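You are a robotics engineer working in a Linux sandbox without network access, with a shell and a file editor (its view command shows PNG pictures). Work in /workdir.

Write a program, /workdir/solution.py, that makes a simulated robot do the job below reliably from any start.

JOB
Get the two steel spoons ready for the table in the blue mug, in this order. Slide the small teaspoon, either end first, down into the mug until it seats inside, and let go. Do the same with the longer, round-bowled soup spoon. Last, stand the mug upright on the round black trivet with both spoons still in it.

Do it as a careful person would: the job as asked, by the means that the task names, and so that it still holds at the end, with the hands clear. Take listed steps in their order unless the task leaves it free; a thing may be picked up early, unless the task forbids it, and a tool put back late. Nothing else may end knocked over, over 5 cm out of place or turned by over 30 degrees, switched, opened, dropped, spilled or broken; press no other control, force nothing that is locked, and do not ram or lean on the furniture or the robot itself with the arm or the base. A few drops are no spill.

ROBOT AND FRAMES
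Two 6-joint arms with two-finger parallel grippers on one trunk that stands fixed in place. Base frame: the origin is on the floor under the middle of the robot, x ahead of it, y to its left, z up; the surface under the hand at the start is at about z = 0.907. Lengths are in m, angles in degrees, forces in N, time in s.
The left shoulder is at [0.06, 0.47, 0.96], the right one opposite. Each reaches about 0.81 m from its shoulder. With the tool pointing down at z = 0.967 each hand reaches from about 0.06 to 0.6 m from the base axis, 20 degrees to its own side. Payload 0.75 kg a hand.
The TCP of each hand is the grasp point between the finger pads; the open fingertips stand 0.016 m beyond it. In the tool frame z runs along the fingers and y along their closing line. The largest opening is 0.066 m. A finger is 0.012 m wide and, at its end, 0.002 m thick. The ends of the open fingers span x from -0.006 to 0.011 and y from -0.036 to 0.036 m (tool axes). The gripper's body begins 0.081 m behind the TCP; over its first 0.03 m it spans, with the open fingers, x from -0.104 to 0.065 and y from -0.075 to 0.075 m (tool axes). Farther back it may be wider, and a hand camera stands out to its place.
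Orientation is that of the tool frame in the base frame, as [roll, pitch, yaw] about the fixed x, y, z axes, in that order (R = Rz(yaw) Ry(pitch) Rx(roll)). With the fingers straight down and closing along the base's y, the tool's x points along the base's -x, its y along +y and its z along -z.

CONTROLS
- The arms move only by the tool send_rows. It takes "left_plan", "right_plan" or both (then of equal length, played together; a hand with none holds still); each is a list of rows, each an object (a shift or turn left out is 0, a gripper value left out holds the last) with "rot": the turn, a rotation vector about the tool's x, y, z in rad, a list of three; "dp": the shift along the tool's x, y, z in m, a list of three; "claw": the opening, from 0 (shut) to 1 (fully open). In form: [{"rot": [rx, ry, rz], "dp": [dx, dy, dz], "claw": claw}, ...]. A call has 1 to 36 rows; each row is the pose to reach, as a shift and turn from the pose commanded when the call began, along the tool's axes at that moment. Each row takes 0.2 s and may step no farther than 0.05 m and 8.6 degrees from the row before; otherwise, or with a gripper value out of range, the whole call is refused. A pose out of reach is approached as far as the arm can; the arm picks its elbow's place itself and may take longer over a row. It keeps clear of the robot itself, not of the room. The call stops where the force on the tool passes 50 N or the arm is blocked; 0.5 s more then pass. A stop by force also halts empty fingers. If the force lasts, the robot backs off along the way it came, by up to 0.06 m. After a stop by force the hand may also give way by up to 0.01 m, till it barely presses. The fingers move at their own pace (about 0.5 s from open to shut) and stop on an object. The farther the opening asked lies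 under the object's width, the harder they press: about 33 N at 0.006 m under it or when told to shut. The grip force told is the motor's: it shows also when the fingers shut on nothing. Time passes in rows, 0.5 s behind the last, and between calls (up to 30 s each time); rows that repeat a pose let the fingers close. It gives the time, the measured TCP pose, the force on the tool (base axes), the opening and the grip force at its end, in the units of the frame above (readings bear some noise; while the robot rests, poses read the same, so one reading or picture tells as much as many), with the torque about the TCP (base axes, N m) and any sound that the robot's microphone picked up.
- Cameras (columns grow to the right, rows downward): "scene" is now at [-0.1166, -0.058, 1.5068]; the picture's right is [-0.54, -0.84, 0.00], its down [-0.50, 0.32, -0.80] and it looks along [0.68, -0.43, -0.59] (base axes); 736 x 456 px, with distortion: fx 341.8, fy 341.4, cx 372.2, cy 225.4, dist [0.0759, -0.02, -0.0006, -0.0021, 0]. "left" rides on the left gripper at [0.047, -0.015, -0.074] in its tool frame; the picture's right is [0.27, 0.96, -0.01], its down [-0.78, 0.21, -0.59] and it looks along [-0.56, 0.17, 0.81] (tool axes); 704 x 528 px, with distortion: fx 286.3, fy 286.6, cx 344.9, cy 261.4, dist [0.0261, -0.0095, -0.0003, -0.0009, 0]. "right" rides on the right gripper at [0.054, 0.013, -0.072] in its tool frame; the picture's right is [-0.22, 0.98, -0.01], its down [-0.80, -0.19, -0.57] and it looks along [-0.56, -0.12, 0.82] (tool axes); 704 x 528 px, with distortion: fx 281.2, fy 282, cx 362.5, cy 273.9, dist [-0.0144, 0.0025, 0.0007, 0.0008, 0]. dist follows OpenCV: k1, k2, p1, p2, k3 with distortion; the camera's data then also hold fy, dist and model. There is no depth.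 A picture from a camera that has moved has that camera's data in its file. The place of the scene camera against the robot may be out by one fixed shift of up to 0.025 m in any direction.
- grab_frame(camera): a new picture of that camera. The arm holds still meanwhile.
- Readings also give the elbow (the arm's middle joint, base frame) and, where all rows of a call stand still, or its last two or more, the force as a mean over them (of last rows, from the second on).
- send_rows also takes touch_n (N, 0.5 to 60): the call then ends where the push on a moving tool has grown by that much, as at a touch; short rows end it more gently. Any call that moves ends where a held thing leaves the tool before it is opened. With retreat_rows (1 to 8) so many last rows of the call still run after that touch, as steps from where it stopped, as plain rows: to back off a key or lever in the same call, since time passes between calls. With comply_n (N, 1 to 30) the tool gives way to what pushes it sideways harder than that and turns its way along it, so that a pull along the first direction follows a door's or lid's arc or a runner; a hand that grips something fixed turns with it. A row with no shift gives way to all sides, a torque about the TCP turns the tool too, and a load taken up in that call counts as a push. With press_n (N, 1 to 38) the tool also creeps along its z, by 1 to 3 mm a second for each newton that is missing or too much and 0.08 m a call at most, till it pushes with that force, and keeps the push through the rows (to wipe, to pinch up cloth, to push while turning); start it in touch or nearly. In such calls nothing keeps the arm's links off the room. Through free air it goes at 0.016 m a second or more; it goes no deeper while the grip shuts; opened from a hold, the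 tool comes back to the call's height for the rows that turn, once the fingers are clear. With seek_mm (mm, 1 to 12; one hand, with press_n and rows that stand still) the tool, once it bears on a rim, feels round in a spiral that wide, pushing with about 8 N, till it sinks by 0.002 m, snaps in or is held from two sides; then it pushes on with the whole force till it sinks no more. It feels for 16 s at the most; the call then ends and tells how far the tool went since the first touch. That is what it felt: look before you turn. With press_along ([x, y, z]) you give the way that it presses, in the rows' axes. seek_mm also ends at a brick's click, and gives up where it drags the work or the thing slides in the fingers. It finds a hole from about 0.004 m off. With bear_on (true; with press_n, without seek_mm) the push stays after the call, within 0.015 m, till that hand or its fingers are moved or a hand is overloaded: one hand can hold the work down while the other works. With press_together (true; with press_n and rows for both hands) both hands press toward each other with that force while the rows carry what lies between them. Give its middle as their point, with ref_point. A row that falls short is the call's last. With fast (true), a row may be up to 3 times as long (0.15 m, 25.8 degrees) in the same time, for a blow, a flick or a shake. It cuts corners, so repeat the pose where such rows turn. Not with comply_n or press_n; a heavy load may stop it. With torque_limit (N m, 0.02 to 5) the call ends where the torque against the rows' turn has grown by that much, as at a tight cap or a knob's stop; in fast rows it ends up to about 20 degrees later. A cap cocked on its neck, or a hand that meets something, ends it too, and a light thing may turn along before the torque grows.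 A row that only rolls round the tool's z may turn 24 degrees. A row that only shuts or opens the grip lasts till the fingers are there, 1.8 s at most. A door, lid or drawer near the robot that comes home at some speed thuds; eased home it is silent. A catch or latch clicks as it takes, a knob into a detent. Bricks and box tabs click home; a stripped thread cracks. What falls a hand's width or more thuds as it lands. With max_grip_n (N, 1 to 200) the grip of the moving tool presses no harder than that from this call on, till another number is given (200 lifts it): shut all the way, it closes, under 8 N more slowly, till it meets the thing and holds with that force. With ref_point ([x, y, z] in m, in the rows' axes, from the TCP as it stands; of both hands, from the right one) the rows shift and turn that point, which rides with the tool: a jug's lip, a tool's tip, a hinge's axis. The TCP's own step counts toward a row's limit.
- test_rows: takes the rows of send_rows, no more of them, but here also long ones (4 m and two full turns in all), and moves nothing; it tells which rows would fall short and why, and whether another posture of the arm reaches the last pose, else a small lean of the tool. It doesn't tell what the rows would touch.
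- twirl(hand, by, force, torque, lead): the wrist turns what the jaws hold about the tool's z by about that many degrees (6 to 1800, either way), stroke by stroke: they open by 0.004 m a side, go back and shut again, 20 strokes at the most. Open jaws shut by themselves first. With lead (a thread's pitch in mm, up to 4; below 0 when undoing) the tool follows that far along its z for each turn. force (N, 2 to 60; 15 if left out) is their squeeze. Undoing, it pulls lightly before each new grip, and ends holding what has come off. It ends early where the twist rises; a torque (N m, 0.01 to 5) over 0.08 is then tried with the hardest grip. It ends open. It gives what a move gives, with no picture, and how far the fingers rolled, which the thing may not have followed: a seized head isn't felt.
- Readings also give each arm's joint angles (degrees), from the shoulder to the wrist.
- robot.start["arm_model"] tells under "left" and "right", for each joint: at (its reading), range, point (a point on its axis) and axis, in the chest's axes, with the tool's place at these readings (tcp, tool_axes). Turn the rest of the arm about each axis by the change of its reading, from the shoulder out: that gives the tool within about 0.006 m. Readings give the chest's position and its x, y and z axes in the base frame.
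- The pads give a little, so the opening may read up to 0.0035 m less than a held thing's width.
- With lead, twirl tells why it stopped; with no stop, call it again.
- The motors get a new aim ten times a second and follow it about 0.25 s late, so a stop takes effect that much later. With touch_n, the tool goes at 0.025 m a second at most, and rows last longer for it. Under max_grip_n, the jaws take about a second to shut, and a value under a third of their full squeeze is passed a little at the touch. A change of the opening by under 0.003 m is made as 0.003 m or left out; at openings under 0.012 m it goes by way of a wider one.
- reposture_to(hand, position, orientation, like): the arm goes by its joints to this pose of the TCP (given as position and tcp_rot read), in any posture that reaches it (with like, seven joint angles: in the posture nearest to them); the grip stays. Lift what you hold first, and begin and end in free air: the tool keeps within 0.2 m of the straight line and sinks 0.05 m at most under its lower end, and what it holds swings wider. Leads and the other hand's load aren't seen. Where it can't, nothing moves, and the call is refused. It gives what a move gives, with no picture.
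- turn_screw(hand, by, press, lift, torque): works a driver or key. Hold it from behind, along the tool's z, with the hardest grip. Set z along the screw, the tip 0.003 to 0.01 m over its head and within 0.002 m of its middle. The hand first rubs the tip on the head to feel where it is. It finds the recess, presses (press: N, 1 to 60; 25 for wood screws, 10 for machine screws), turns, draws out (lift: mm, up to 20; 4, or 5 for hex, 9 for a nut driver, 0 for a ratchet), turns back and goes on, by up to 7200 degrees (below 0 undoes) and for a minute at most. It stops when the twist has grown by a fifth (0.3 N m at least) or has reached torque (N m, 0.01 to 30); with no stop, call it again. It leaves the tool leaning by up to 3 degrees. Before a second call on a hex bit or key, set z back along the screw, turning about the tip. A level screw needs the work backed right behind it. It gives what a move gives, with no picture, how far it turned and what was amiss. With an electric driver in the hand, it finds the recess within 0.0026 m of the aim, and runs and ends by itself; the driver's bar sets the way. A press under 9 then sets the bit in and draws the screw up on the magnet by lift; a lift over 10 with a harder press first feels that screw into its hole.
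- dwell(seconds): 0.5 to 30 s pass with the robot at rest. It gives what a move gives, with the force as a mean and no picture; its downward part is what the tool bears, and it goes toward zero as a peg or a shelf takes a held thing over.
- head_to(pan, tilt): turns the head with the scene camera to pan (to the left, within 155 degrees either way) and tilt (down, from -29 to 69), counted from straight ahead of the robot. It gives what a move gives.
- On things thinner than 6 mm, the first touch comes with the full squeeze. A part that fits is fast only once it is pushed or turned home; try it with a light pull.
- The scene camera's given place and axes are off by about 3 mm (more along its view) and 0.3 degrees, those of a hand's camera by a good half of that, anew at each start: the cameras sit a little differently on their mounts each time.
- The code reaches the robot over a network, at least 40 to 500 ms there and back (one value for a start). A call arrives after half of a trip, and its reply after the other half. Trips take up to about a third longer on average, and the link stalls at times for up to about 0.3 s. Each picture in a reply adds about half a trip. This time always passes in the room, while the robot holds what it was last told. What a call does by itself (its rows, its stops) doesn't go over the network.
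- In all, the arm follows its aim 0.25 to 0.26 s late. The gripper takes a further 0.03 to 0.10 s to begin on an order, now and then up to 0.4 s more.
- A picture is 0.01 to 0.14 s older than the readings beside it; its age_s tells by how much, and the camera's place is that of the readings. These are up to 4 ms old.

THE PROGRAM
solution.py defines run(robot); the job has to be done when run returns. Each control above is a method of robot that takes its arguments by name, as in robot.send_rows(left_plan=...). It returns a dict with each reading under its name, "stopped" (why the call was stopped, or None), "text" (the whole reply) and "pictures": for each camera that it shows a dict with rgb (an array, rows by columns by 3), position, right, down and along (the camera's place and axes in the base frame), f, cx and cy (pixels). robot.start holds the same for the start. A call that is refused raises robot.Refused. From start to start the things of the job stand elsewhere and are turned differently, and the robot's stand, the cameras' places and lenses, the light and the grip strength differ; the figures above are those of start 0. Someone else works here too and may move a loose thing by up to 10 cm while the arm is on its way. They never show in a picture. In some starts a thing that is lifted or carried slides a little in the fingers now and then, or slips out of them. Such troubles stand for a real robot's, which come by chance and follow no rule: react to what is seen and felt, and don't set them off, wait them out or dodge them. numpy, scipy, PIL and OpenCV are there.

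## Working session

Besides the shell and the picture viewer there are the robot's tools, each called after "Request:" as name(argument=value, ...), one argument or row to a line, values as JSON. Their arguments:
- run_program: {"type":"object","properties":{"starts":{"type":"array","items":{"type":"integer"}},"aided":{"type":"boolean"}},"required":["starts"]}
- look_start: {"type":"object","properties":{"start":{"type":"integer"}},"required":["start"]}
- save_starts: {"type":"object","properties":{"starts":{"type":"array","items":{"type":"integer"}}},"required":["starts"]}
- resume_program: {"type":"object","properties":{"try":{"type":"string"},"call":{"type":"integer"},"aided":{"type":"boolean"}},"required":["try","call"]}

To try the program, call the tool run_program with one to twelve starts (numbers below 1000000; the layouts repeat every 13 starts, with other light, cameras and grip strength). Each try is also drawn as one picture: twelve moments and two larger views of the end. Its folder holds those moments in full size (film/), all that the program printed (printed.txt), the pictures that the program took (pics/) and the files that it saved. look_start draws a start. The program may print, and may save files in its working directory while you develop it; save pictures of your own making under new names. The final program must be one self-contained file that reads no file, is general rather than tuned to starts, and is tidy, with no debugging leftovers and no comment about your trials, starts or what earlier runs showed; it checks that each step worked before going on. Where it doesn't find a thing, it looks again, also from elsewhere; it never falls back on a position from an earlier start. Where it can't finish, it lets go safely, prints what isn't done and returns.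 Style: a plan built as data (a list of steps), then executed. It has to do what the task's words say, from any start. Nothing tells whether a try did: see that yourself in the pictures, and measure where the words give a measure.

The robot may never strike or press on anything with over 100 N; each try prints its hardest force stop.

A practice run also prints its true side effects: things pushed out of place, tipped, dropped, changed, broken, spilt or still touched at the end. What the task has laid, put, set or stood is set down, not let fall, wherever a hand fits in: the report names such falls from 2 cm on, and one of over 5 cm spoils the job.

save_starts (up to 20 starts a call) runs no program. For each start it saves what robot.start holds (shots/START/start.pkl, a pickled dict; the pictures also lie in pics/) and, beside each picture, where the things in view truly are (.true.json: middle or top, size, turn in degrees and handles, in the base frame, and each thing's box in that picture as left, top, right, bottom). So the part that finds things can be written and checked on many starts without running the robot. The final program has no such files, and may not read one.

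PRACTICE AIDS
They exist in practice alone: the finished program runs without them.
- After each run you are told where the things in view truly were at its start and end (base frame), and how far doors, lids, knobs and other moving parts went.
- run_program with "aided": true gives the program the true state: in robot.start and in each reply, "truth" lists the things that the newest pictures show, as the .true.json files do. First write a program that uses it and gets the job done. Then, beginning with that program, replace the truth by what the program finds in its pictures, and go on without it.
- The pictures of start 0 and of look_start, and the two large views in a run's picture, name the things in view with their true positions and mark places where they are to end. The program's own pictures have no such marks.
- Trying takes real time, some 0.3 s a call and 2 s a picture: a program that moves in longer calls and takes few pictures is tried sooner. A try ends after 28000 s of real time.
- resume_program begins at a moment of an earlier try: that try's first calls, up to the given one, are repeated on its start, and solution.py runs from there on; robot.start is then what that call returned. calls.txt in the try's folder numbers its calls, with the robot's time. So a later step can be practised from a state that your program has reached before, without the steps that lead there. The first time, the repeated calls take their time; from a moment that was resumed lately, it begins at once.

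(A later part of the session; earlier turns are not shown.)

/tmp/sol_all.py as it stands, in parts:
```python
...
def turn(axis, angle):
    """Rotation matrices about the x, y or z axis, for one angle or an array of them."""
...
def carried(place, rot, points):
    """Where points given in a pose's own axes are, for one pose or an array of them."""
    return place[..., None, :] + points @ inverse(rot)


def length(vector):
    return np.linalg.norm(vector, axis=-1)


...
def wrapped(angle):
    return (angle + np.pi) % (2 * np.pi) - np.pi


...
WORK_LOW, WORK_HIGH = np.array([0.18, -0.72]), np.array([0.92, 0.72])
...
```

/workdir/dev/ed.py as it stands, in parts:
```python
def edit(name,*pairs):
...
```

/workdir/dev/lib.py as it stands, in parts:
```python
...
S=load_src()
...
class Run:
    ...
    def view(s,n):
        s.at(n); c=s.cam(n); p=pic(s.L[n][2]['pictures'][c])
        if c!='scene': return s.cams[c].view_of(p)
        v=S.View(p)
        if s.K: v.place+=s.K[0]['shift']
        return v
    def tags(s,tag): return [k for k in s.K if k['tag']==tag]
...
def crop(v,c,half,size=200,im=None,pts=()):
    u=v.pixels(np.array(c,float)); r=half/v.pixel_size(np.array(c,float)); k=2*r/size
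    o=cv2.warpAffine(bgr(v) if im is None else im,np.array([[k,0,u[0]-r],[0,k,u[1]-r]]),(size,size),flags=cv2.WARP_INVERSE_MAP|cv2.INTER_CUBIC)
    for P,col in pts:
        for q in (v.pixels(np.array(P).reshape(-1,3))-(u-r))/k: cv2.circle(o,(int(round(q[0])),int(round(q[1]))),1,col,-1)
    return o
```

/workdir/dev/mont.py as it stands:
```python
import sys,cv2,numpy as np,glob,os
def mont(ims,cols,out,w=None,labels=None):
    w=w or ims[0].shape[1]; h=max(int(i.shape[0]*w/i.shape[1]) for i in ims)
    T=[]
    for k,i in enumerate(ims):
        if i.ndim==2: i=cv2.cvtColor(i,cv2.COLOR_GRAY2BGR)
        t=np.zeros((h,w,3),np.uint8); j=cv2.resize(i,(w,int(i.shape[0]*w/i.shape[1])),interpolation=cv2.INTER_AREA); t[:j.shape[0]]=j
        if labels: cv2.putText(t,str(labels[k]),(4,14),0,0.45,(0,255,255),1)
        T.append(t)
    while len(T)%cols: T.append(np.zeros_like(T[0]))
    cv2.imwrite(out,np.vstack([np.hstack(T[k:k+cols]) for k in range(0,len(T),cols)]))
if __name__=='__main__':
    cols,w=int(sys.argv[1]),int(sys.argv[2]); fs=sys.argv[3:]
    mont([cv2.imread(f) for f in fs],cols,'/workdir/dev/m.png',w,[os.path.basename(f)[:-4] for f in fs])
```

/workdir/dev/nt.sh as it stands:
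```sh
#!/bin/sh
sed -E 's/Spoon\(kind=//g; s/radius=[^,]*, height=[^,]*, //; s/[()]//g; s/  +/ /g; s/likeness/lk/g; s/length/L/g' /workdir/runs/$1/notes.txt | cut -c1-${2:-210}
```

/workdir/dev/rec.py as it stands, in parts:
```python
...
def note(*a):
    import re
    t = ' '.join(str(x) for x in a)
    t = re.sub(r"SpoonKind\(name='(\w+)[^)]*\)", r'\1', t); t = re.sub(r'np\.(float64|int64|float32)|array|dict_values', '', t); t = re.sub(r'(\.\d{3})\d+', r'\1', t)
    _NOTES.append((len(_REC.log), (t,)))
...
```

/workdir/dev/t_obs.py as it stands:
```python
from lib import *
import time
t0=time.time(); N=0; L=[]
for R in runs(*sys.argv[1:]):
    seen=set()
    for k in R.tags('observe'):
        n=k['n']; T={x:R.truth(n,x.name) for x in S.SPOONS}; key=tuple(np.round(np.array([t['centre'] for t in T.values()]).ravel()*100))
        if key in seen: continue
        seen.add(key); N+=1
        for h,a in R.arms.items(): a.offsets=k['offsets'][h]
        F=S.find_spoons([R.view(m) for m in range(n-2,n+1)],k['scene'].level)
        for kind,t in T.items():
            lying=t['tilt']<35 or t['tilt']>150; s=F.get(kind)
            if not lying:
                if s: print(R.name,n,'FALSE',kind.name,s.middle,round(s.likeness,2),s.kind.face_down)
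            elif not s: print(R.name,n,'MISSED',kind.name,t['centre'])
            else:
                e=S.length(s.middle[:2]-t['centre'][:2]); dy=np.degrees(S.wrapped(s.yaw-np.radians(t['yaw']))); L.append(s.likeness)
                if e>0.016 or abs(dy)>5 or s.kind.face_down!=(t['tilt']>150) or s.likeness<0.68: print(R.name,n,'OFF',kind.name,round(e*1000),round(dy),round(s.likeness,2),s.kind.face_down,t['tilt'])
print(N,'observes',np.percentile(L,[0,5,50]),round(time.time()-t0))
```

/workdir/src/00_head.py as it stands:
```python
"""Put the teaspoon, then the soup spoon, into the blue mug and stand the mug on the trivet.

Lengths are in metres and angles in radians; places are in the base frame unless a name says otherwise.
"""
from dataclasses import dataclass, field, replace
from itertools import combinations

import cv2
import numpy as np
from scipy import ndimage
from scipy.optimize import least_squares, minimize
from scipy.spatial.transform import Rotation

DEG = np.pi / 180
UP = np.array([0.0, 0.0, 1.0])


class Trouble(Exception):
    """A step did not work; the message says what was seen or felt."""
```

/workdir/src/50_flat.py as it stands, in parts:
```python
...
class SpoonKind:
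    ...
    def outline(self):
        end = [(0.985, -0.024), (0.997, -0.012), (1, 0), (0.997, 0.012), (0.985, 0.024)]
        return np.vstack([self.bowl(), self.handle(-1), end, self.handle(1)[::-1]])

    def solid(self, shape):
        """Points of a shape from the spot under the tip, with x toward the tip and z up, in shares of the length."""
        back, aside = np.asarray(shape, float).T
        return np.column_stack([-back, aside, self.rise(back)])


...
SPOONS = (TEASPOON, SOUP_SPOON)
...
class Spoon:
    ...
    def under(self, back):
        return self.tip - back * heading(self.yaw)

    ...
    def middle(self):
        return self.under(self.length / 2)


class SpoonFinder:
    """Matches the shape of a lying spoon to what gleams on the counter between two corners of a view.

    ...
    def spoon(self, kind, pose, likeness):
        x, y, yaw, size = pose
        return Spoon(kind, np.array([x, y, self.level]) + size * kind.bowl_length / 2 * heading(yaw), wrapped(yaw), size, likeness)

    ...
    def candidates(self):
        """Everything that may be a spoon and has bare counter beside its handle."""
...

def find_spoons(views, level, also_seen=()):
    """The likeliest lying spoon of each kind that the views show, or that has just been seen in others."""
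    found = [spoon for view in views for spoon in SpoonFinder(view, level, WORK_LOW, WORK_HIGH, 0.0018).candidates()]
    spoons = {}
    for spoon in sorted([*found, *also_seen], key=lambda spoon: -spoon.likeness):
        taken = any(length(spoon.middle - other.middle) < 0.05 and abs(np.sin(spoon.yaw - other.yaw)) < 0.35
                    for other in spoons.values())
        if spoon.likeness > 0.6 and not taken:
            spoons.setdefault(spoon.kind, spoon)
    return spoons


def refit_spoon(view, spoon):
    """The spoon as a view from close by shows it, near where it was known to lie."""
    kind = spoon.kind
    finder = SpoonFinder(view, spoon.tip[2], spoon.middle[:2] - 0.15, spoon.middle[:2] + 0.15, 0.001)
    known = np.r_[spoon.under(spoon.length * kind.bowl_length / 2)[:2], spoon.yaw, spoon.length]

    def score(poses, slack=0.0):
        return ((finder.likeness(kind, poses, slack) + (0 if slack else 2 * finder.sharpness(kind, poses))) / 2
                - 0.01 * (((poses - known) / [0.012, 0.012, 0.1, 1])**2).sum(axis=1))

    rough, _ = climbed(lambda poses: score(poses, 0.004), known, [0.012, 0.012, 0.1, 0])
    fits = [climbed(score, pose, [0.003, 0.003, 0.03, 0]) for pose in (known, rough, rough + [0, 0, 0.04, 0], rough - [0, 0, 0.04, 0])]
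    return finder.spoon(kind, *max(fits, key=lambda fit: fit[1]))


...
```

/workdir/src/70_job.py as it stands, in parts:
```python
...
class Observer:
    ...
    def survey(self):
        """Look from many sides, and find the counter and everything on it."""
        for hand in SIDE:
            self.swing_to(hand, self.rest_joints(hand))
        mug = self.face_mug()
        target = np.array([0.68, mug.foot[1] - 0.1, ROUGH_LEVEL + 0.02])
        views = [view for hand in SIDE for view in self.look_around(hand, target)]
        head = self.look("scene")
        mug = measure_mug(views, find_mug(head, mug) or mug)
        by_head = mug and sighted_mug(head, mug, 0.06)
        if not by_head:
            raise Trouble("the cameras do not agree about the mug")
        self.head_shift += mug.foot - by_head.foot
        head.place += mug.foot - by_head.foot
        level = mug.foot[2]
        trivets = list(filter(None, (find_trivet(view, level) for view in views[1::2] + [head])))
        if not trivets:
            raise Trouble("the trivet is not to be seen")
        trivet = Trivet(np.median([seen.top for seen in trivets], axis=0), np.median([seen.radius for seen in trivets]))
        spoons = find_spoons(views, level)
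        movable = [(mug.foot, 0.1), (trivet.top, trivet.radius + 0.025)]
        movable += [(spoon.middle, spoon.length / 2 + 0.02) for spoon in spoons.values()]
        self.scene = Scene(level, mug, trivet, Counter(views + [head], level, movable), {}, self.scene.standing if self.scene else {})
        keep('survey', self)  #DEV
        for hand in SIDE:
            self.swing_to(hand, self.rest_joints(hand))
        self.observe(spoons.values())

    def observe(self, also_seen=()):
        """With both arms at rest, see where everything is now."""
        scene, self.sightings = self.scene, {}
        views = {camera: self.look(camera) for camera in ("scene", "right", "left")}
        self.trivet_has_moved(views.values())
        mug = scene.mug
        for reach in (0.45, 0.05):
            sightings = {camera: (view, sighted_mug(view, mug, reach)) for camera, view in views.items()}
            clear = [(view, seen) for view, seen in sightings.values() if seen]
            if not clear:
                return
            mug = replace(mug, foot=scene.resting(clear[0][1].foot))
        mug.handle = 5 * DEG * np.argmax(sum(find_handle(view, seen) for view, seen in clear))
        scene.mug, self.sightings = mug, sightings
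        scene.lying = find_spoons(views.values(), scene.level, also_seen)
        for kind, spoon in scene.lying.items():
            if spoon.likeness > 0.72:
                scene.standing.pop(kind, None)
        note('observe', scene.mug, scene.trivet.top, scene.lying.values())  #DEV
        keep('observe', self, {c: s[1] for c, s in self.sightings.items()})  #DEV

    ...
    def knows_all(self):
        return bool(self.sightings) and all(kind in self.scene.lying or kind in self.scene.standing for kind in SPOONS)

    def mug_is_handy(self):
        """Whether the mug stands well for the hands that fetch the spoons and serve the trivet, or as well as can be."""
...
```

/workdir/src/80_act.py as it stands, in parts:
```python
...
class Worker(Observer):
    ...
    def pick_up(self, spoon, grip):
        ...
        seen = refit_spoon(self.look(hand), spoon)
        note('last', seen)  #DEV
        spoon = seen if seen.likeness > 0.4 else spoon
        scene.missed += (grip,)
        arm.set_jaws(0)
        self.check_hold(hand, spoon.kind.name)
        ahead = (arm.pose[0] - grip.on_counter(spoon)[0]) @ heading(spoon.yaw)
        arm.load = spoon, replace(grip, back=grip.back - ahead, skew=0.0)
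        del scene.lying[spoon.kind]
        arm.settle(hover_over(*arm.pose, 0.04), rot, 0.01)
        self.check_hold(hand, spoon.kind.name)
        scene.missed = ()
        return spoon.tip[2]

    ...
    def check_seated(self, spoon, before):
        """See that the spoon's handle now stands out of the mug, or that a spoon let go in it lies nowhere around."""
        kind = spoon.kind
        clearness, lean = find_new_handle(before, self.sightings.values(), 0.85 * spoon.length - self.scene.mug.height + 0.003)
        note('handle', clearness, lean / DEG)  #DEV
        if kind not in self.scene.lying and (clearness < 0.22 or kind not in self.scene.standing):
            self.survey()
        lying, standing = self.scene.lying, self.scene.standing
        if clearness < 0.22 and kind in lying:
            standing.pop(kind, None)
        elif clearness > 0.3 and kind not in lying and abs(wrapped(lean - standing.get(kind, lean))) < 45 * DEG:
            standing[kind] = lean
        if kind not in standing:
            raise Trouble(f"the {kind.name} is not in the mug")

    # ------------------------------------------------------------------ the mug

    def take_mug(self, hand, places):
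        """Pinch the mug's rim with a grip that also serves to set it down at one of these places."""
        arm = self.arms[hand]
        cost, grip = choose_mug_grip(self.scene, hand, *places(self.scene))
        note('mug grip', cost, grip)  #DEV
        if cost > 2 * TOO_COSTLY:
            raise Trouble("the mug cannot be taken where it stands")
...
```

Request:
run_program(
  starts=[31,34,37,38,26,28,32,35],
  aided=true,
)

```text
start 31: the program ran to its end; ended at 553 s after 354 calls; force stops 0; side effects: none; picture: runs/020_start31/film.png
truly, at the start (base frame, m): teaspoon middle [0.658, 0.042, 0.917], turned 80.0 degrees; mug middle [0.478, -0.062, 0.956], turned 179.0 degrees; soup spoon middle [0.391, -0.286, 0.919], turned 145.0 degrees; trivet middle [0.644, -0.231, 0.918], turned 67.0 degrees
truly, at the end (base frame, m): teaspoon middle [0.659, -0.241, 0.996], turned 123.0 degrees; mug middle [0.619, -0.236, 0.974], turned 175.0 degrees; soup spoon middle [0.664, -0.228, 1.008], turned -158.0 degrees; trivet middle [0.644, -0.231, 0.918], turned 67.0 degrees; box grater middle [0.535, -0.544, 1.027], turned 32.0 degrees
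truly, parts that move: dial turns from 0 (shut) to 355 (open) degrees: 0 at the start, 0 to 0 on the way, 0 at the end; right crockery cupboard door turns from 0 (shut) to 108 (open) degrees: 0 at the start, 0 to 0 on the way, 0 at the end; top drawer unit drawer slides from 0 (shut) to 504 (open) mm: 0 at the start, 0 to 0 on the way, 0 at the end; second drawer unit drawer slides from 0 (shut) to 504 (open) mm: 0 at the start, 0 to 0 on the way, 0 at the end
While trying to seat the teaspoon in the mug: stopped in row 4 (left hand): the held thing left the tool; the commanded pose is now the measured one
With the teaspoon in hand: stopped in row 1 (left hand): the held thing left the tool; the commanded pose is now the measured one
While trying to seat the teaspoon in the mug: the teaspoon is not in the mug
Both spoons are in the mug, and the mug stands on the trivet.

start 34: the program ran to its end; ended at 372 s after 282 calls; force stops 0; side effects: none; picture: runs/020_start34/film.png
truly, at the start (base frame, m): teaspoon middle [0.551, 0.129, 0.917], turned 83.0 degrees; mug middle [0.406, 0.001, 0.959], turned -112.0 degrees; soup spoon middle [0.346, -0.188, 0.919], turned 73.0 degrees; trivet middle [0.597, -0.179, 0.919], turned -79.0 degrees
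truly, at the end (base frame, m): teaspoon middle [0.6, -0.185, 0.992], turned 89.0 degrees; mug middle [0.593, -0.195, 0.977], turned -104.0 degrees; soup spoon middle [0.615, -0.171, 1.006], turned -163.0 degrees; trivet middle [0.597, -0.179, 0.919], turned -79.0 degrees
truly, parts that move: dial turns from 0 (shut) to 355 (open) degrees: 0 at the start, 0 to 0 on the way, 0 at the end; right crockery cupboard door turns from 0 (shut) to 108 (open) degrees: 0 at the start, 0 to 0 on the way, 0 at the end; top drawer unit drawer slides from 0 (shut) to 504 (open) mm: 0 at the start, 0 to 0 on the way, 0 at the end; second drawer unit drawer slides from 0 (shut) to 504 (open) mm: 0 at the start, 0 to 0 on the way, 0 at the end
Both spoons are in the mug, and the mug stands on the trivet.

start 37: the program ran to its end; ended at 495 s after 303 calls; force stops 0; side effects: none; picture: runs/020_start37/film.png
truly, at the start (base frame, m): teaspoon middle [0.353, 0.086, 0.926], turned 154.0 degrees; mug middle [0.574, 0.022, 0.969], turned 129.0 degrees; soup spoon middle [0.489, -0.364, 0.929], turned -31.0 degrees; trivet middle [0.598, -0.194, 0.928], turned 0.0 degrees; top drawer unit drawer middle [0.54, -0.424, 0.788], slid to 0.0 (shut 0.0, open 0.482)
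truly, at the end (base frame, m): teaspoon middle [0.608, -0.198, 1.01], turned 125.0 degrees; mug middle [0.577, -0.182, 0.988], turned 133.0 degrees; soup spoon middle [0.616, -0.194, 1.022], turned -172.0 degrees; trivet middle [0.598, -0.194, 0.928], turned 0.0 degrees
truly, parts that move: top drawer unit drawer slides from 0 (shut) to 482 (open) mm: 0 at the start, 0 to 0 on the way, 0 at the end; dial turns from 0 (shut) to 355 (open) degrees: 0 at the start, 0 to 0 on the way, 0 at the end; right crockery cupboard door turns from 0 (shut) to 108 (open) degrees: 0 at the start, 0 to 0 on the way, 0 at the end; second drawer unit drawer slides from 0 (shut) to 482 (open) mm: 0 at the start, 0 to 0 on the way, 0 at the end
While trying to seat the soup spoon in the mug: the soup spoon is no longer where it was
Both spoons are in the mug, and the mug stands on the trivet.

start 38: the program ran to its end; ended at 1047 s after 521 calls; force stops 0; side effects: none; picture: runs/020_start38/film.png
truly, at the start (base frame, m): teaspoon middle [0.638, 0.215, 0.925], turned 134.0 degrees; mug middle [0.435, 0.082, 0.969], turned 112.0 degrees; soup spoon middle [0.392, -0.161, 0.927], turned -90.0 degrees; trivet middle [0.612, -0.124, 0.928], turned -19.0 degrees; bag of flour middle [0.603, -0.383, 1.013], turned 120.0 degrees; juice glass middle [0.619, -0.518, 0.963], turned -54.0 degrees
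truly, at the end (base frame, m): teaspoon middle [0.453, 0.063, 0.985], turned 177.0 degrees; mug middle [0.435, 0.081, 0.969], turned 111.0 degrees; soup spoon middle [0.471, -0.175, 0.927], turned -88.0 degrees; trivet middle [0.612, -0.124, 0.928], turned -19.0 degrees
truly, parts that move: dial turns from 0 (shut) to 355 (open) degrees: 0 at the start, 0 to 0 on the way, 0 at the end; right crockery cupboard door turns from 0 (shut) to 108 (open) degrees: 0 at the start, 0 to 0 on the way, 0 at the end; top drawer unit drawer slides from 0 (shut) to 504 (open) mm: 0 at the start, 0 to 0 on the way, 0 at the end; second drawer unit drawer slides from 0 (shut) to 504 (open) mm: 0 at the start, 0 to 0 on the way, 0 at the end
While trying to seat the soup spoon in the mug: the soup spoon is no longer where it was
Not done: find the mug, the trivet and both spoons; seat the teaspoon in the mug; seat the soup spoon in the mug; stand the mug on the trivet

start 26: the program ran to its end; ended at 423 s after 279 calls; force stops 0; side effects: none; picture: runs/020_start26/film.png
truly, at the start (base frame, m): teaspoon middle [0.541, -0.224, 0.913], turned 103.0 degrees; mug middle [0.378, -0.178, 0.952], turned 133.0 degrees; soup spoon middle [0.324, -0.431, 0.916], turned 81.0 degrees; trivet middle [0.574, -0.477, 0.915], turned -106.0 degrees
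truly, at the end (base frame, m): teaspoon middle [0.59, -0.481, 0.989], turned 135.0 degrees; mug middle [0.566, -0.467, 0.97], turned 118.0 degrees; soup spoon middle [0.593, -0.471, 1.0], turned -155.0 degrees; trivet middle [0.574, -0.477, 0.915], turned -106.0 degrees; box grater middle [0.506, -0.736, 1.025], turned -56.0 degrees
truly, parts that move: dial turns from 0 (shut) to 355 (open) degrees: 0 at the start, 0 to 0 on the way, 0 at the end; top drawer unit drawer slides from 0 (shut) to 512 (open) mm: 0 at the start, 0 to 0 on the way, 0 at the end; second drawer unit drawer slides from 0 (shut) to 512 (open) mm: 0 at the start, 0 to 0 on the way, 0 at the end
While trying to seat the teaspoon in the mug: stopped in row 4 (right hand): the held thing left the tool; the commanded pose is now the measured one
While trying to seat the soup spoon in the mug: stopped in row 4 (right hand): the held thing left the tool; the commanded pose is now the measured one
Both spoons are in the mug, and the mug stands on the trivet.

start 28: the program ran to its end; ended at 345 s after 249 calls; force stops 0; side effects: none; picture: runs/020_start28/film.png
truly, at the start (base frame, m): teaspoon middle [0.456, 0.247, 0.918], turned -26.0 degrees; mug middle [0.543, 0.098, 0.96], turned 107.0 degrees; soup spoon middle [0.401, -0.292, 0.92], turned 122.0 degrees; trivet middle [0.584, -0.141, 0.92], turned -87.0 degrees; lid middle [0.639, 0.249, 1.005], turned -32.0 degrees
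truly, at the end (base frame, m): teaspoon middle [0.593, -0.152, 0.999], turned -175.0 degrees; mug middle [0.571, -0.13, 0.978], turned 101.0 degrees; soup spoon middle [0.597, -0.14, 1.01], turned -167.0 degrees; trivet middle [0.584, -0.141, 0.92], turned -87.0 degrees
truly, parts that move: dial turns from 0 (shut) to 355 (open) degrees: 0 at the start, 0 to 0 on the way, 0 at the end; top drawer unit drawer slides from 0 (shut) to 488 (open) mm: 0 at the start, 0 to 0 on the way, 0 at the end; second drawer unit drawer slides from 0 (shut) to 488 (open) mm: 0 at the start, 0 to 0 on the way, 0 at the end
While trying to bring the mug within easy reach: the mug is no longer where it was
Both spoons are in the mug, and the mug stands on the trivet.

start 32: the program ran to its end; ended at 464 s after 342 calls; force stops 0; side effects: none; picture: runs/020_start32/film.png
truly, at the start (base frame, m): teaspoon middle [0.558, 0.144, 0.91], turned -142.0 degrees; mug middle [0.383, 0.115, 0.948], turned 88.0 degrees; soup spoon middle [0.492, -0.194, 0.912], turned 82.0 degrees; trivet middle [0.646, -0.083, 0.912], turned 0.0 degrees; lid middle [0.6, 0.346, 0.998], turned 93.0 degrees
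truly, at the end (base frame, m): teaspoon middle [0.644, -0.073, 0.983], turned -141.0 degrees; mug middle [0.642, -0.069, 0.965], turned 90.0 degrees; soup spoon middle [0.631, -0.065, 0.996], turned -59.0 degrees; trivet middle [0.646, -0.083, 0.912], turned 0.0 degrees; lid middle [0.6, 0.346, 0.998], turned 93.0 degrees
truly, parts that move: dial turns from 0 (shut) to 355 (open) degrees: 0 at the start, 0 to 0 on the way, 0 at the end; top drawer unit drawer slides from 0 (shut) to 486 (open) mm: 0 at the start, 0 to 0 on the way, 0 at the end; left crockery cupboard door turns from 0 (shut) to 108 (open) degrees: 0 at the start, 0 to 0 on the way, 0 at the end; second drawer unit drawer slides from 0 (shut) to 486 (open) mm: 0 at the start, 0 to 0 on the way, 0 at the end
While trying to seat the teaspoon in the mug: the teaspoon is no longer where it was
With the teaspoon in hand: stopped in row 8 (left hand): the held thing left the tool; the commanded pose is now the measured one
While trying to seat the teaspoon in the mug: the teaspoon is not in the mug
With the soup spoon in hand: stopped in row 13 (right hand): the held thing left the tool; the commanded pose is now the measured one
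While trying to seat the soup spoon in the mug: the soup spoon is not in the mug
Both spoons are in the mug, and the mug stands on the trivet.

start 35: the program ran to its end; ended at 434 s after 282 calls; force stops 0; side effects: none; picture: runs/020_start35/film.png
truly, at the start (base frame, m): teaspoon middle [0.372, 0.072, 0.91], turned -4.0 degrees; mug middle [0.547, 0.081, 0.948], turned 161.0 degrees; soup spoon middle [0.341, -0.113, 0.912], turned 156.0 degrees; trivet middle [0.559, -0.159, 0.911], turned -12.0 degrees; lid middle [0.7, 0.222, 1.13], turned 55.0 degrees
truly, at the end (base frame, m): teaspoon middle [0.564, -0.145, 0.988], turned -173.0 degrees; mug middle [0.534, -0.147, 0.966], turned 148.0 degrees; soup spoon middle [0.56, -0.131, 0.999], turned -108.0 degrees; trivet middle [0.558, -0.159, 0.911], turned -12.0 degrees
truly, parts that move: dial turns from 0 (shut) to 355 (open) degrees: 0 at the start, 0 to 0 on the way, 0 at the end; top drawer unit drawer slides from 0 (shut) to 492 (open) mm: 0 at the start, 0 to 0 on the way, 0 at the end; right crockery cupboard door turns from 0 (shut) to 108 (open) degrees: 0 at the start, 0 to 0 on the way, 0 at the end; second drawer unit drawer slides from 0 (shut) to 492 (open) mm: 0 at the start, 0 to 0 on the way, 0 at the end
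Both spoons are in the mug, and the mug stands on the trivet.
```

```bash
cd /workdir/dev; ./nt.sh 020_start38 260 | sed -n '1,200p' | grep -v -e refit -e watch | cut -c1-260 | sed -n '8,26p'; python3 - <<'E'
from lib import *
R=Run('020_start38'); ks=R.tags('observe'); print([k['n'] for k in ks])
ims=[]
for k in ks[1:4]:
    row=[]
    for m in range(k['n']-2,k['n']+1):
        v=R.view(m); pts=[(S.carried(s.tip,S.turn('z',s.yaw),s.length*s.kind.solid(s.kind.outline()))[::3],(0,0,255)) for s in k['scene'].lying.values()]
        row.append(crop(v,k['scene'].mug.mouth,0.25,300,pts=pts))
    ims.append(np.hstack(row))
cv2.imwrite('/tmp/a.png',np.vstack(ims))
E
```

```text
104 STEP seat the teaspoon in the mug
104 grip 1.907 SpoonGriphand='left', back=0.088, tilt=0.523, roll=0.0, skew=-0.087
119 level 0.000
120 last teaspoon, tip=[0.503, 0.349, 0.917], yaw=1.536, L=0.132, lk=0.527
122 insertion 1.288 0.0 14.999
126 in hand 0.352 0.352 -4.0 -3.0 0.005
129 in hand 0.487 0.487 0.0 0.0 -0.005
153 seated [ 0.002 0.000 -0.003]
166 observe Mugfoot=[0.435, 0.062, 0.917], handle=2.007 [ 0.613 -0.127 0.935] [soup, tip=[ 0.390, -0.241, 0.917], yaw=-1.547, L=0.164, lk=0.814]
166 handle 0.566 -3.999
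166 STEP seat the soup spoon in the mug
166 grip 0.587 SpoonGriphand='right', back=0.110, tilt=0.174, roll=0.0, skew=0.0
170 TROUBLE the soup spoon is no longer where it was
176 observe Mugfoot=[0.435, 0.062, 0.917], handle=2.007 [ 0.613 -0.127 0.935] [teaspoon, tip=[ 0.471, -0.256, 0.917], yaw=-1.529, L=0.146, lk=0.737]
176 STEP find the mug, the trivet and both spoons
245 observe Mugfoot=[0.435 , 0.062, 0.917], handle=2.007 [ 0.612 -0.126 0.935] [soup, tip=[ 0.482, -0.257, 0.917], yaw=-1.515, L=0.167, lk=0.793]
245 STEP find the mug, the trivet and both spoons
314 observe Mugfoot=[0.435, 0.062, 0.918], handle=2.007 [ 0.613 -0.127 0.936] [soup, tip=[ 0.484, -0.258, 0.918], yaw=-1.510, L=0.167, lk=0.782]
314 STEP find the mug, the trivet and both spoons
[69, 104, 166, 176, 245, 314, 383, 452, 521]
```

View /tmp/a.png

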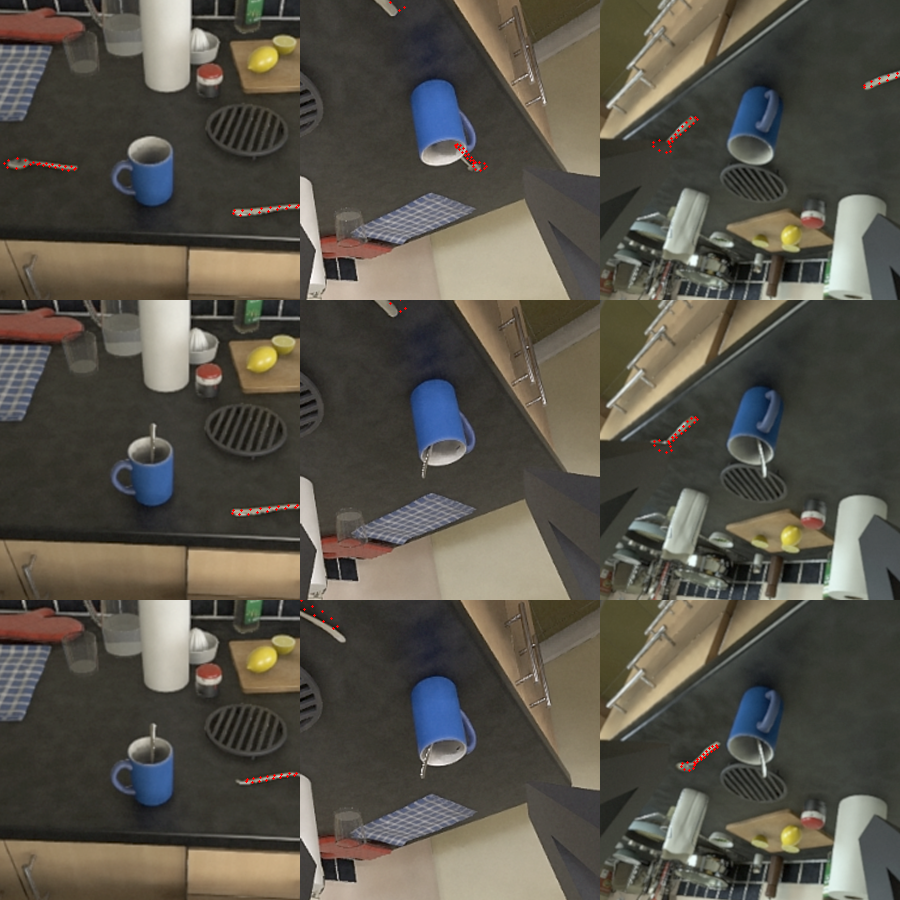

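```bash
cd /workdir/dev; python3 - <<'E'
from ed import edit
edit('00_head.py','from itertools import combinations','from itertools import combinations, product')
edit('50_flat.py',
('def find_spoons(','def refit_spoon('),
'''def find_spoons(views, level, in_mug, also_seen=()):
    """The lying spoons, by kind, that best explain what the views show and what has just been seen in others.

    It takes a very good match to find one of the kinds that were put into the mug.
    """
    def worth(spoons):
        if len(spoons) == 2 and spoons[0].coincides(spoons[1]):
            return 0
        return sum(spoon.likeness - (0.78 if spoon.kind in in_mug else 0.45) for spoon in spoons)

    found = [spoon for view in views for spoon in SpoonFinder(view, level, WORK_LOW, WORK_HIGH, 0.0018).candidates()]
    choices = [[None] + [spoon for spoon in [*found, *also_seen] if spoon.kind == kind and spoon.likeness > 0.6] for kind in SPOONS]
    return {spoon.kind: spoon for spoon in max((list(filter(None, pair)) for pair in product(*choices)), key=worth)}


''',
'''        return self.under(self.length / 2)
''','''        return self.under(self.length / 2)

    def coincides(self, other):
        return length(self.middle - other.middle) < 0.05 and abs(np.sin(self.yaw - other.yaw)) < 0.35
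''')
edit('70_job.py',
'''        spoons = find_spoons(views, level)
''','''        standing = self.scene.standing if self.scene else {}
        spoons = find_spoons(views, level, standing)
''',
'{}, self.scene.standing if self.scene else {})','{}, standing)',
('        scene.lying = find_spoons(','        note(\'observe\''),'        scene.lying = find_spoons(views.values(), scene.level, scene.standing, also_seen)\n',
'kind in self.scene.standing\n\n    def mug_is_on','kind in self.scene.standing and kind not in self.scene.lying\n\n    def mug_is_on')
edit('80_act.py',
'''        del scene.lying[spoon.kind]
''','''        del scene.lying[spoon.kind]
        scene.standing.pop(spoon.kind, None)
''',
('        if kind not in self.scene.lying and (clearness','    # ------------------------------------------------------------------ the mug'),
'''        let_go_at = self.scene.standing.pop(kind, None)
        if kind not in self.scene.lying and (clearness < 0.22 or let_go_at is None):
            self.survey()
        if kind in self.scene.lying or (clearness < 0.3 and let_go_at is None):
            raise Trouble(f"the {kind.name} is not in the mug")
        as_seen = let_go_at is None or (clearness > 0.3 and abs(wrapped(lean - let_go_at)) < 45 * DEG)
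        self.scene.standing[kind] = lean if as_seen else let_go_at

''')
E
sed -i "s/k\['scene'\].level)$/k['scene'].level,[x for x,t in T.items() if 35<t['tilt']<150])/" t_obs.py
python3 t_obs.py 020 > /tmp/o1 & python3 dr.py 020; python3 gr.py 020; python3 eo.py pick_up 020 | cut -c1-150 | head -12;  python3 mc.py 020; wait; cat /tmp/o1
```

```text
020_start26 88 tea 2.3s after shut settle hand moved [ -0. -11.  23.] landed [ -1. -11.  -1.] tilt 0 to trivet 244 mug 157 STOP
020_start26 165 sou 2.1s after shut settle hand moved [-3. -4. 33.] landed [-2. -6.  0.] tilt 2 to trivet 257 mug 252 STOP
020_start31 129 tea 2.4s after shut settle hand moved [-4. -1. 29.] landed [-12.  -3.   0.] tilt 13 to trivet 461 mug 261 STOP
020_start31 159 tea 4.4s after shut carry_spoon hand moved [-0. -4. 40.] landed [ -1. -16.   0.] tilt 0 to trivet 446 mug 245 STOP
020_start32 139 tea 4.3s after shut carry_spoon hand moved [ 45. -20.  74.] landed [26.  7.  0.] tilt 0 to trivet 554 mug 308 STOP
020_start32 218 sou 5.2s after shut carry_spoon hand moved [-86.  74.  73.] landed [-68.  48.   0.] tilt 13 to trivet 229 mug 250 STOP
20.26   87 r tea r0.53 tool  30 sh0.71 lat  2 skew -1 ytilt-0.1 up0.0>0.0 tilt0>0>0 w6.5 F21 then 0.0
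20.26  115 r tea r0.53 tool  20 sh0.72 lat  3 skew -1 ytilt 0.3 up0.2>0.0 tilt0>1>2 w6.7 F21 then 6.7
20.26  164 r sou r0.26 tool  20 sh0.62 lat  5 skew -0 ytilt 0.5 up0.4>0.0 tilt0>1>2 w7.3 F21 then 0.0
20.26  188 r sou r0.25 tool  10 sh0.68 lat  1 skew -1 ytilt 0.1 up0.1>0.2 tilt2>2>4 w8.1 F21 then 8.1
20.28   93 l tea r0.42 tool  20 sh0.72 lat -3 skew  0 ytilt 0.1 up0.3>0.3 tilt0>0>1 w6.8 F25 then 6.8
20.28  152 r sou r0.39 tool  10 sh0.61 lat -2 skew -1 ytilt 0.2 up0.4>0.0 tilt0>0>2 w8.0 F25 then 8.0
20.31   87 l tea r0.72 tool -50 sh0.42 lat  8 skew 39 ytilt-0.1 up0.0>0.5 tilt23>13>13 w4.5 F23 then 4.5
20.31  128 l tea r0.51 tool  10 sh0.73 lat  1 skew  0 ytilt-0.2 up0.1>0.0 tilt18>17>13 w7.3 F24 then 0.0
20.31  156 l tea r0.50 tool  10 sh0.71 lat  1 skew -0 ytilt-0.1 up0.0>0.0 tilt13>13>11 w7.0 F23 then 7.0 8.3 0.0
20.31  189 l tea r0.51 tool  10 sh0.73 lat  0 skew -2 ytilt-0.0 up0.3>0.0 tilt0>0>2 w7.5 F24 then 7.5 7.3 7.0
20.31  254 r sou r0.38 tool  20 sh0.59 lat  5 skew  1 ytilt 0.3 up0.1>0.0 tilt0>0>1 w8.0 F23 then 8.0
20.32   89 l tea r0.60 tool -30 sh0.48 lat  4 skew -5 ytilt 0.2 up0.1>0.0 tilt0>8>6 w4.5 F33 then 4.5
20.32  137 l tea r0.31 tool  20 sh0.70 lat  2 skew -3 ytilt-0.2 up0.0>0.1 tilt13>13>14 w6.3 F34 then 6.3 0.0
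20.32  164 l tea r0.34 tool  20 sh0.73 lat  4 skew  1 ytilt-0.2 up0.1>0.0 tilt0>1>1 w6.6 F33 then 6.6
20.32  216 r sou r0.50 tool  10 sh0.60 lat  3 skew -1 ytilt 0.2 up0.1>0.2 tilt0>2>2 w7.2 F33 then 7.2 0.0
20.32  246 r sou r0.46 tool  10 sh0.67 lat  3 skew -2 ytilt 0.1 up0.2>0.3 tilt13>14>13 w8.1 F33 then 8.1 7.8 7.5
20.34   95 l tea r0.60 tool -20 sh0.41 lat -5 skew  5 ytilt 0.3 up0.2>0.1 tilt0>6>3 w4.0 F27 then 4.0
20.34  137 l tea r0.46 tool  20 sh0.72 lat -8 skew  1 ytilt-0.1 up0.0>0.1 tilt3>3>4 w6.6 F27 then 6.6 6.3
20.34  192 r sou r0.38 tool  10 sh0.64 lat  4 skew  0 ytilt 0.2 up0.1>0.3 tilt0>0>2 w7.6 F27 then 7.6
20.35  134 r tea r0.61 tool  30 sh0.68 lat -0 skew-11 ytilt 0.2 up0.0>0.1 tilt0>17>19 w6.8 F31 then 6.8
20.35  191 r sou r0.47 tool  40 sh0.78 lat  0 skew 10 ytilt 0.1 up0.2>0.0 tilt0>6>6 w9.6 F32 then 9.6
20.37  140 l tea r0.51 tool  10 sh0.68 lat  2 skew -4 ytilt 0.2 up0.1>0.0 tilt0>0>1 w7.3 F33 then 7.3 7.1
20.37  208 r sou r0.35 tool  20 sh0.62 lat -5 skew -0 ytilt-0.2 up0.1>0.1 tilt4>5>4 w8.3 F33 then 8.3
20.38   83 l tea r0.62 tool -25 sh0.42 lat  5 skew  5 ytilt 0.0 up0.1>0.4 tilt0>6>5 w4.1 F33 then 4.1
20.38  121 l tea r0.49 tool  30 sh0.72 lat  7 skew  5 ytilt 0.0 up0.0>0.0 tilt0>2>3 w6.3 F33 then 5.9
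20.26.84 q38,65 d0 s0.1(8) s0.1(9) s0.0(9) s0.0(13) J0.0(8)
20.26.111 q37,64 d0 s7.5(6) s2.0(4) s0.1(13) s0.0(14) J0.0(10)
20.26.161 q-12,133 d1 s7.1(6) s1.4(5) s0.1(18) s0.0(33) J0.2(15)
20.26.185 q-13,133 d0 s6.3(7) s2.9(7) s0.1(12) s0.0(19) J0.1(9)
20.28.90 q5,112 d0 s9.2(8) s5.1(7) s0.2(9) s0.0(18) J0.2(12)
20.28.149 q12,101 d0 s1.9(7) s0.8(7) s0.1(15) s0.0(17) J0.0(12)
20.31.85 q58,34 d0 s1.2(-2) s0.3(4) s0.3(2) s0.0(8) J-0.1(3)
20.31.126 q36,62 d1 s1.4(6) s0.2(2) s0.2(9) s0.0(16) J0.0(2)
20.31.154 q35,65 d0 s3.2(5) s0.1(8) s0.0(11) s0.0(15) J0.0(6)
20.31.187 q37,62 d0 s0.6(4) s0.0(11) s0.2(12) s0.0(7) J0.0(5)
20.31.251 q17,97 d0 s6.5(6) s3.5(6) s0.1(9) s0.0(20) J0.0(10)
20.32.86 q50,43 d0 s0.0(8) s0.0(8) s0.0(8) s0.0(12) J0.0(10)
20.26 241 t20 F21: dep20 4.9/0/0/0 4.6/2/4/12 4.6/2/3/23 4.6/1/2/31 4.6/1/2/26 5.7/23/12/-2 5.4/22/12/-5 5.4/22/12/-6 5.4/22/13/-4 5.4/22/13/7 5.4/22/13/8 5.4/22/13/7 5.4/21/13/9 5.4/21/13/8 5.4/21/12/9
20.28 213 t30 F24: dep24 6.5/0/0/0 6.1/3/3/21 6.1/3/2/33 6.1/2/2/44 6.1/2/2/44 6.1/2/1/46 6.1/2/2/44 6.1/2/2/45 6.1/3/2/44 6.1/2/2/42
20.31 312 t30 F23: dep22 6.0/0/0/0 6.0/2/3/15 6.0/2/3/15 6.0/1/3/32 6.0/1/3/41 6.0/0/3/42 6.0/0/3/47 6.0/-0/3/42 6.0/-0/3/43 5.7/3/4/29 5.7/2/4/31 5.5/3/4/32 5.5/2/4/35
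20.32 305 t45 F33: dep15 7.5/0/0/0 7.5/3/3/6 7.5/1/2/26 7.5/1/2/36 7.5/1/2/29 7.5/1/2/30 7.5/1/2/30 7.5/1/2/29 7.5/1/2/35 7.5/1/2/52 7.5/1/2/46 7.5/1/2/42 7.5/1/2/47 7.5/1/2/38 7.5/1/2/42
20.34 244 t30 F27: dep14 5.0/0/0/0 5.0/-1/2/12 5.0/-1/1/22 5.0/-0/1/32 5.0/-0/0/28 5.0/1/0/29 5.0/-0/1/34 5.0/-1/1/44 5.0/-0/1/48 5.0/-1/1/48 5.0/-1/1/50 5.0/-0/1/50 5.0/-1/1/44
20.35 78 t30 F32: dep18 4.6/0/1/-1 4.6/-1/2/6 4.6/0/2/29 4.6/0/2/30 4.6/0/2/26 4.6/-0/1/29 4.6/1/1/34 4.6/0/3/49 4.6/1/2/41 4.6/0/1/35
20.35 251 t20 F31: dep22 4.3/0/1/0 4.3/0/1/35 4.3/-0/1/50 4.3/-0/2/55 4.3/1/1/49 4.3/0/1/48 4.3/0/1/47 4.3/0/1/46 4.3/1/1/46
20.37 79 t45 F33: dep14 5.8/0/0/-1 5.8/-1/3/0 5.8/-1/1/26 5.8/0/1/34 5.8/0/1/32 5.8/-0/1/38 5.8/1/0/34 5.8/1/1/33 5.8/0/1/27 5.8/0/0/27
20.37 260 t20 F34: dep19 5.4/0/0/0 5.4/1/2/12 5.4/1/1/20 5.4/-0/1/27 5.4/-0/0/44 5.4/-0/1/42 5.4/0/1/44 5.4/1/1/38 5.4/1/1/41 5.4/0/1/36 5.4/1/2/33 5.4/1/2/35 5.4/-0/1/38
43 observes [0.684 0.704 0.806] 98
```

```bash
cd /workdir/dev; python3 ev.py 020 | grep -v -e 'stopped in' | cut -c1-130; for r in ../runs/020_*; do echo $(basename $r) $(grep -e 'in hand' -e seated -e '^[0-9]* handle' -e down $r/notes.txt | grep -v -e Spoon | sed -E 's/in hand/ih/; s/ +/ /g' | tr '\n' ';'); done
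```

```text
020_start26
    87-88 settle/slide: teaspoon LEFT [ -1. -11.  -1.] yaw 103>104 tilt 0>0
    246 settle: mug slid [ 0. -5. 23.] 
    258 sink: mug slid [ 0.  5. -4.] 
020_start28
    71-72 settle/slide: mug moved [-70. -70.   0.] yaw 107>107 tilt 0>0
    96 carry_spoon: teaspoon slid [6. 3. 1.] 
020_start31
    128-129 settle/slide: teaspoon LEFT [-12.  -3.   0.] yaw 73>74 tilt 17>13
    158 settle: teaspoon slid [ 5. -2. 15.] 
    158-159 carry_spoon/travel: teaspoon LEFT [ -2.  -9. -24.] yaw 68>68 tilt 30>0
    192 carry_spoon: teaspoon slid [3. 7. 4.] 
    193 carry_spoon: teaspoon slid [ 7. -5.  1.] 
020_start32
    92 carry_spoon: teaspoon slid [-5.  1.  3.] 
    114-115 settle/slide: teaspoon moved [-51.  53.   0.] yaw -96>-100 tilt 5>18
    138-139 carry_spoon/travel: teaspoon LEFT [ 28.   2. -32.] yaw -101>-115 tilt 14>0
    166 carry_spoon: teaspoon slid [-2.  1. -7.] 
    217-218 carry_spoon/travel: soup spoon LEFT [-65.  51. -31.] yaw 84>73 tilt 2>13
    249 carry_spoon: soup spoon slid [-3.  7.  0.] 
    263-264 sink/slide: mug moved [-6. -7.  0.] yaw 89>87 tilt 0>0
    264-265 sink/slide: mug moved [-15.  -1.   0.] yaw 87>84 tilt 0>0
    280-281 seat_spoon/let_go: mug moved [12. 10.  0.] yaw 85>80 tilt 1>0
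020_start34
020_start35
    137 carry_spoon: teaspoon slid [-9. -7.  3.] 
    194 carry_spoon: soup spoon slid [ 8. -5. -3.] 
    195 carry_spoon: soup spoon slid [-8. -4. -2.] 
    218-219 sink/slide: mug moved [ -1. -11.   0.] yaw 160>152 tilt 0>0
    219-220 sink/slide: mug moved [ -1. -10.   0.] yaw 152>147 tilt 0>0
020_start37
    185-186 settle/slide: soup spoon moved [-63.   9.   0.] yaw -31>-31 tilt 0>17
    186-187 spoon_from_close_by/look: soup spoon moved [-22.   5.   0.] yaw -31>-31 tilt 17>4
020_start38
    123 carry_spoon: teaspoon slid [-1. 10.  3.] 
    124 carry_spoon: teaspoon slid [ 8. -5.  1.] 
    168-169 settle/slide: soup spoon moved [ 79. -14.   0.] yaw -90>-88 tilt 0>13
020_start26 120 ih 0.323 0.323 -2.0 0.0 0.0;124 ih 0.458 0.458 2.0 -3.0 0.0;136 seated [ 0.000 -0.001 -0.010];149 handle 0.665 -23.999;192 ih 0.345 0.345 -2.0 0.0 0.0;196 ih 0.487 0.487 0.0 0.0 0.0;218 seated [ 0.000 0.000 -0.008];231 handle 0.489 -3.999;266 down [-0.001 -0.000 0.011];
020_start28 99 ih 0.185 0.167 0.0 -6.0 0.01;103 ih 0.298 0.298 0.0 3.0 0.0;123 seated [0.000 0.000 0.000];136 handle 0.651 -12.000;158 ih 0.719 0.719 2.0 0.0 0.0;162 ih 0.664 0.664 2.0 0.0 -0.005;188 seated [ 0.001 0.000 -0.013];201 handle 0.587 31.999;236 down [-0.000 -0.000 -0.003];
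020_start31 167 handle 0.004 4.000;195 ih 0.519 0.519 4.0 0.0 -0.005;199 ih 0.417 0.387 4.0 3.0 -0.005;224 seated [ 0.001 0.000 -0.008 ];236 handle 0.554 -27.999;258 ih 0.703 0.679 -8.0 0.0 0.0;262 ih 0.654 0.630 -6.0 -3.0 -0.01;290 seated [-0.000 -0. -0.012];303 handle 0.319 24.000;341 down [-0.000 -0.001 0.000];
020_start32 145 handle 0.110 88.000;168 ih 0.811 0.811 0.0 6.0 0.0;172 ih 0.714 0.714 -2.0 3.0 -0.005;187 seated [-0.000 -0.000 -0.008];200 handle 0.700 24.000;224 handle 0.104 -103.999;252 ih 0.643 0.603 -2.0 0.0 -0.01;257 ih 0.415 0.390 -6.0 -3.0 0.0;280 seated [-0.000 0.000 -0.000];294 handle 0.862 52.000;329 down [-0.000 -0.000 -0.001];
020_start34 142 ih 0.540 0.540 -2.0 -3.0 -0.005;146 ih 0.538 0.538 -2.0 0.0 -0.005;162 seated [ 0. 0.000 -0.007];176 handle 0.407 -84.000;198 ih 0.504 0.504 0.0 3.0 0.0;201 ih 0.367 0.364 0.0 3.0 -0.01;220 seated [ 0.000 -0.000 -0.015 ];233 handle 0.772 4.000;268 down [-0.000 0.000 0.001];
020_start35 102 down [ 0.000 -0.000 -0.000];139 ih 0.386 0.386 0.0 -3.0 -0.005;143 ih 0.544 0.530 -2.0 3.0 -0.02;161 seated [-0.000 0.001 -0.01 ];174 handle 0.338 84.000;197 ih 0.572 0.572 0.0 0.0 0.0;201 ih 0.606 0.505 0.0 3.0 -0.02;225 seated [-0.000 -0.000 -0.032];239 handle 0.295 20.000;269 down [-0.001 -0.000 -0.004];
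020_start37 107 down [-0.000 0.001 0.004];144 ih 0.512 0.512 2.0 0.0 -0.005;148 ih 0.564 0.544 2.0 0.0 -0.01;171 seated [ 0.000 -0.000 -0.007 ];183 handle 0.473 -27.999;213 ih 0.772 0.772 0.0 0.0 0.0;216 ih 0.635 0.635 0.0 0.0 -0.005;238 seated [ 0.000 -0.000 -0.009];251 handle 0.343 -3.999;286 down [-0.000 0. 0.002];
020_start38 126 ih 0.352 0.352 -4.0 -3.0 0.005;129 ih 0.487 0.487 0.0 0.0 -0.005;153 seated [ 0.002 0.000 -0.003];166 handle 0.566 -3.999;
```

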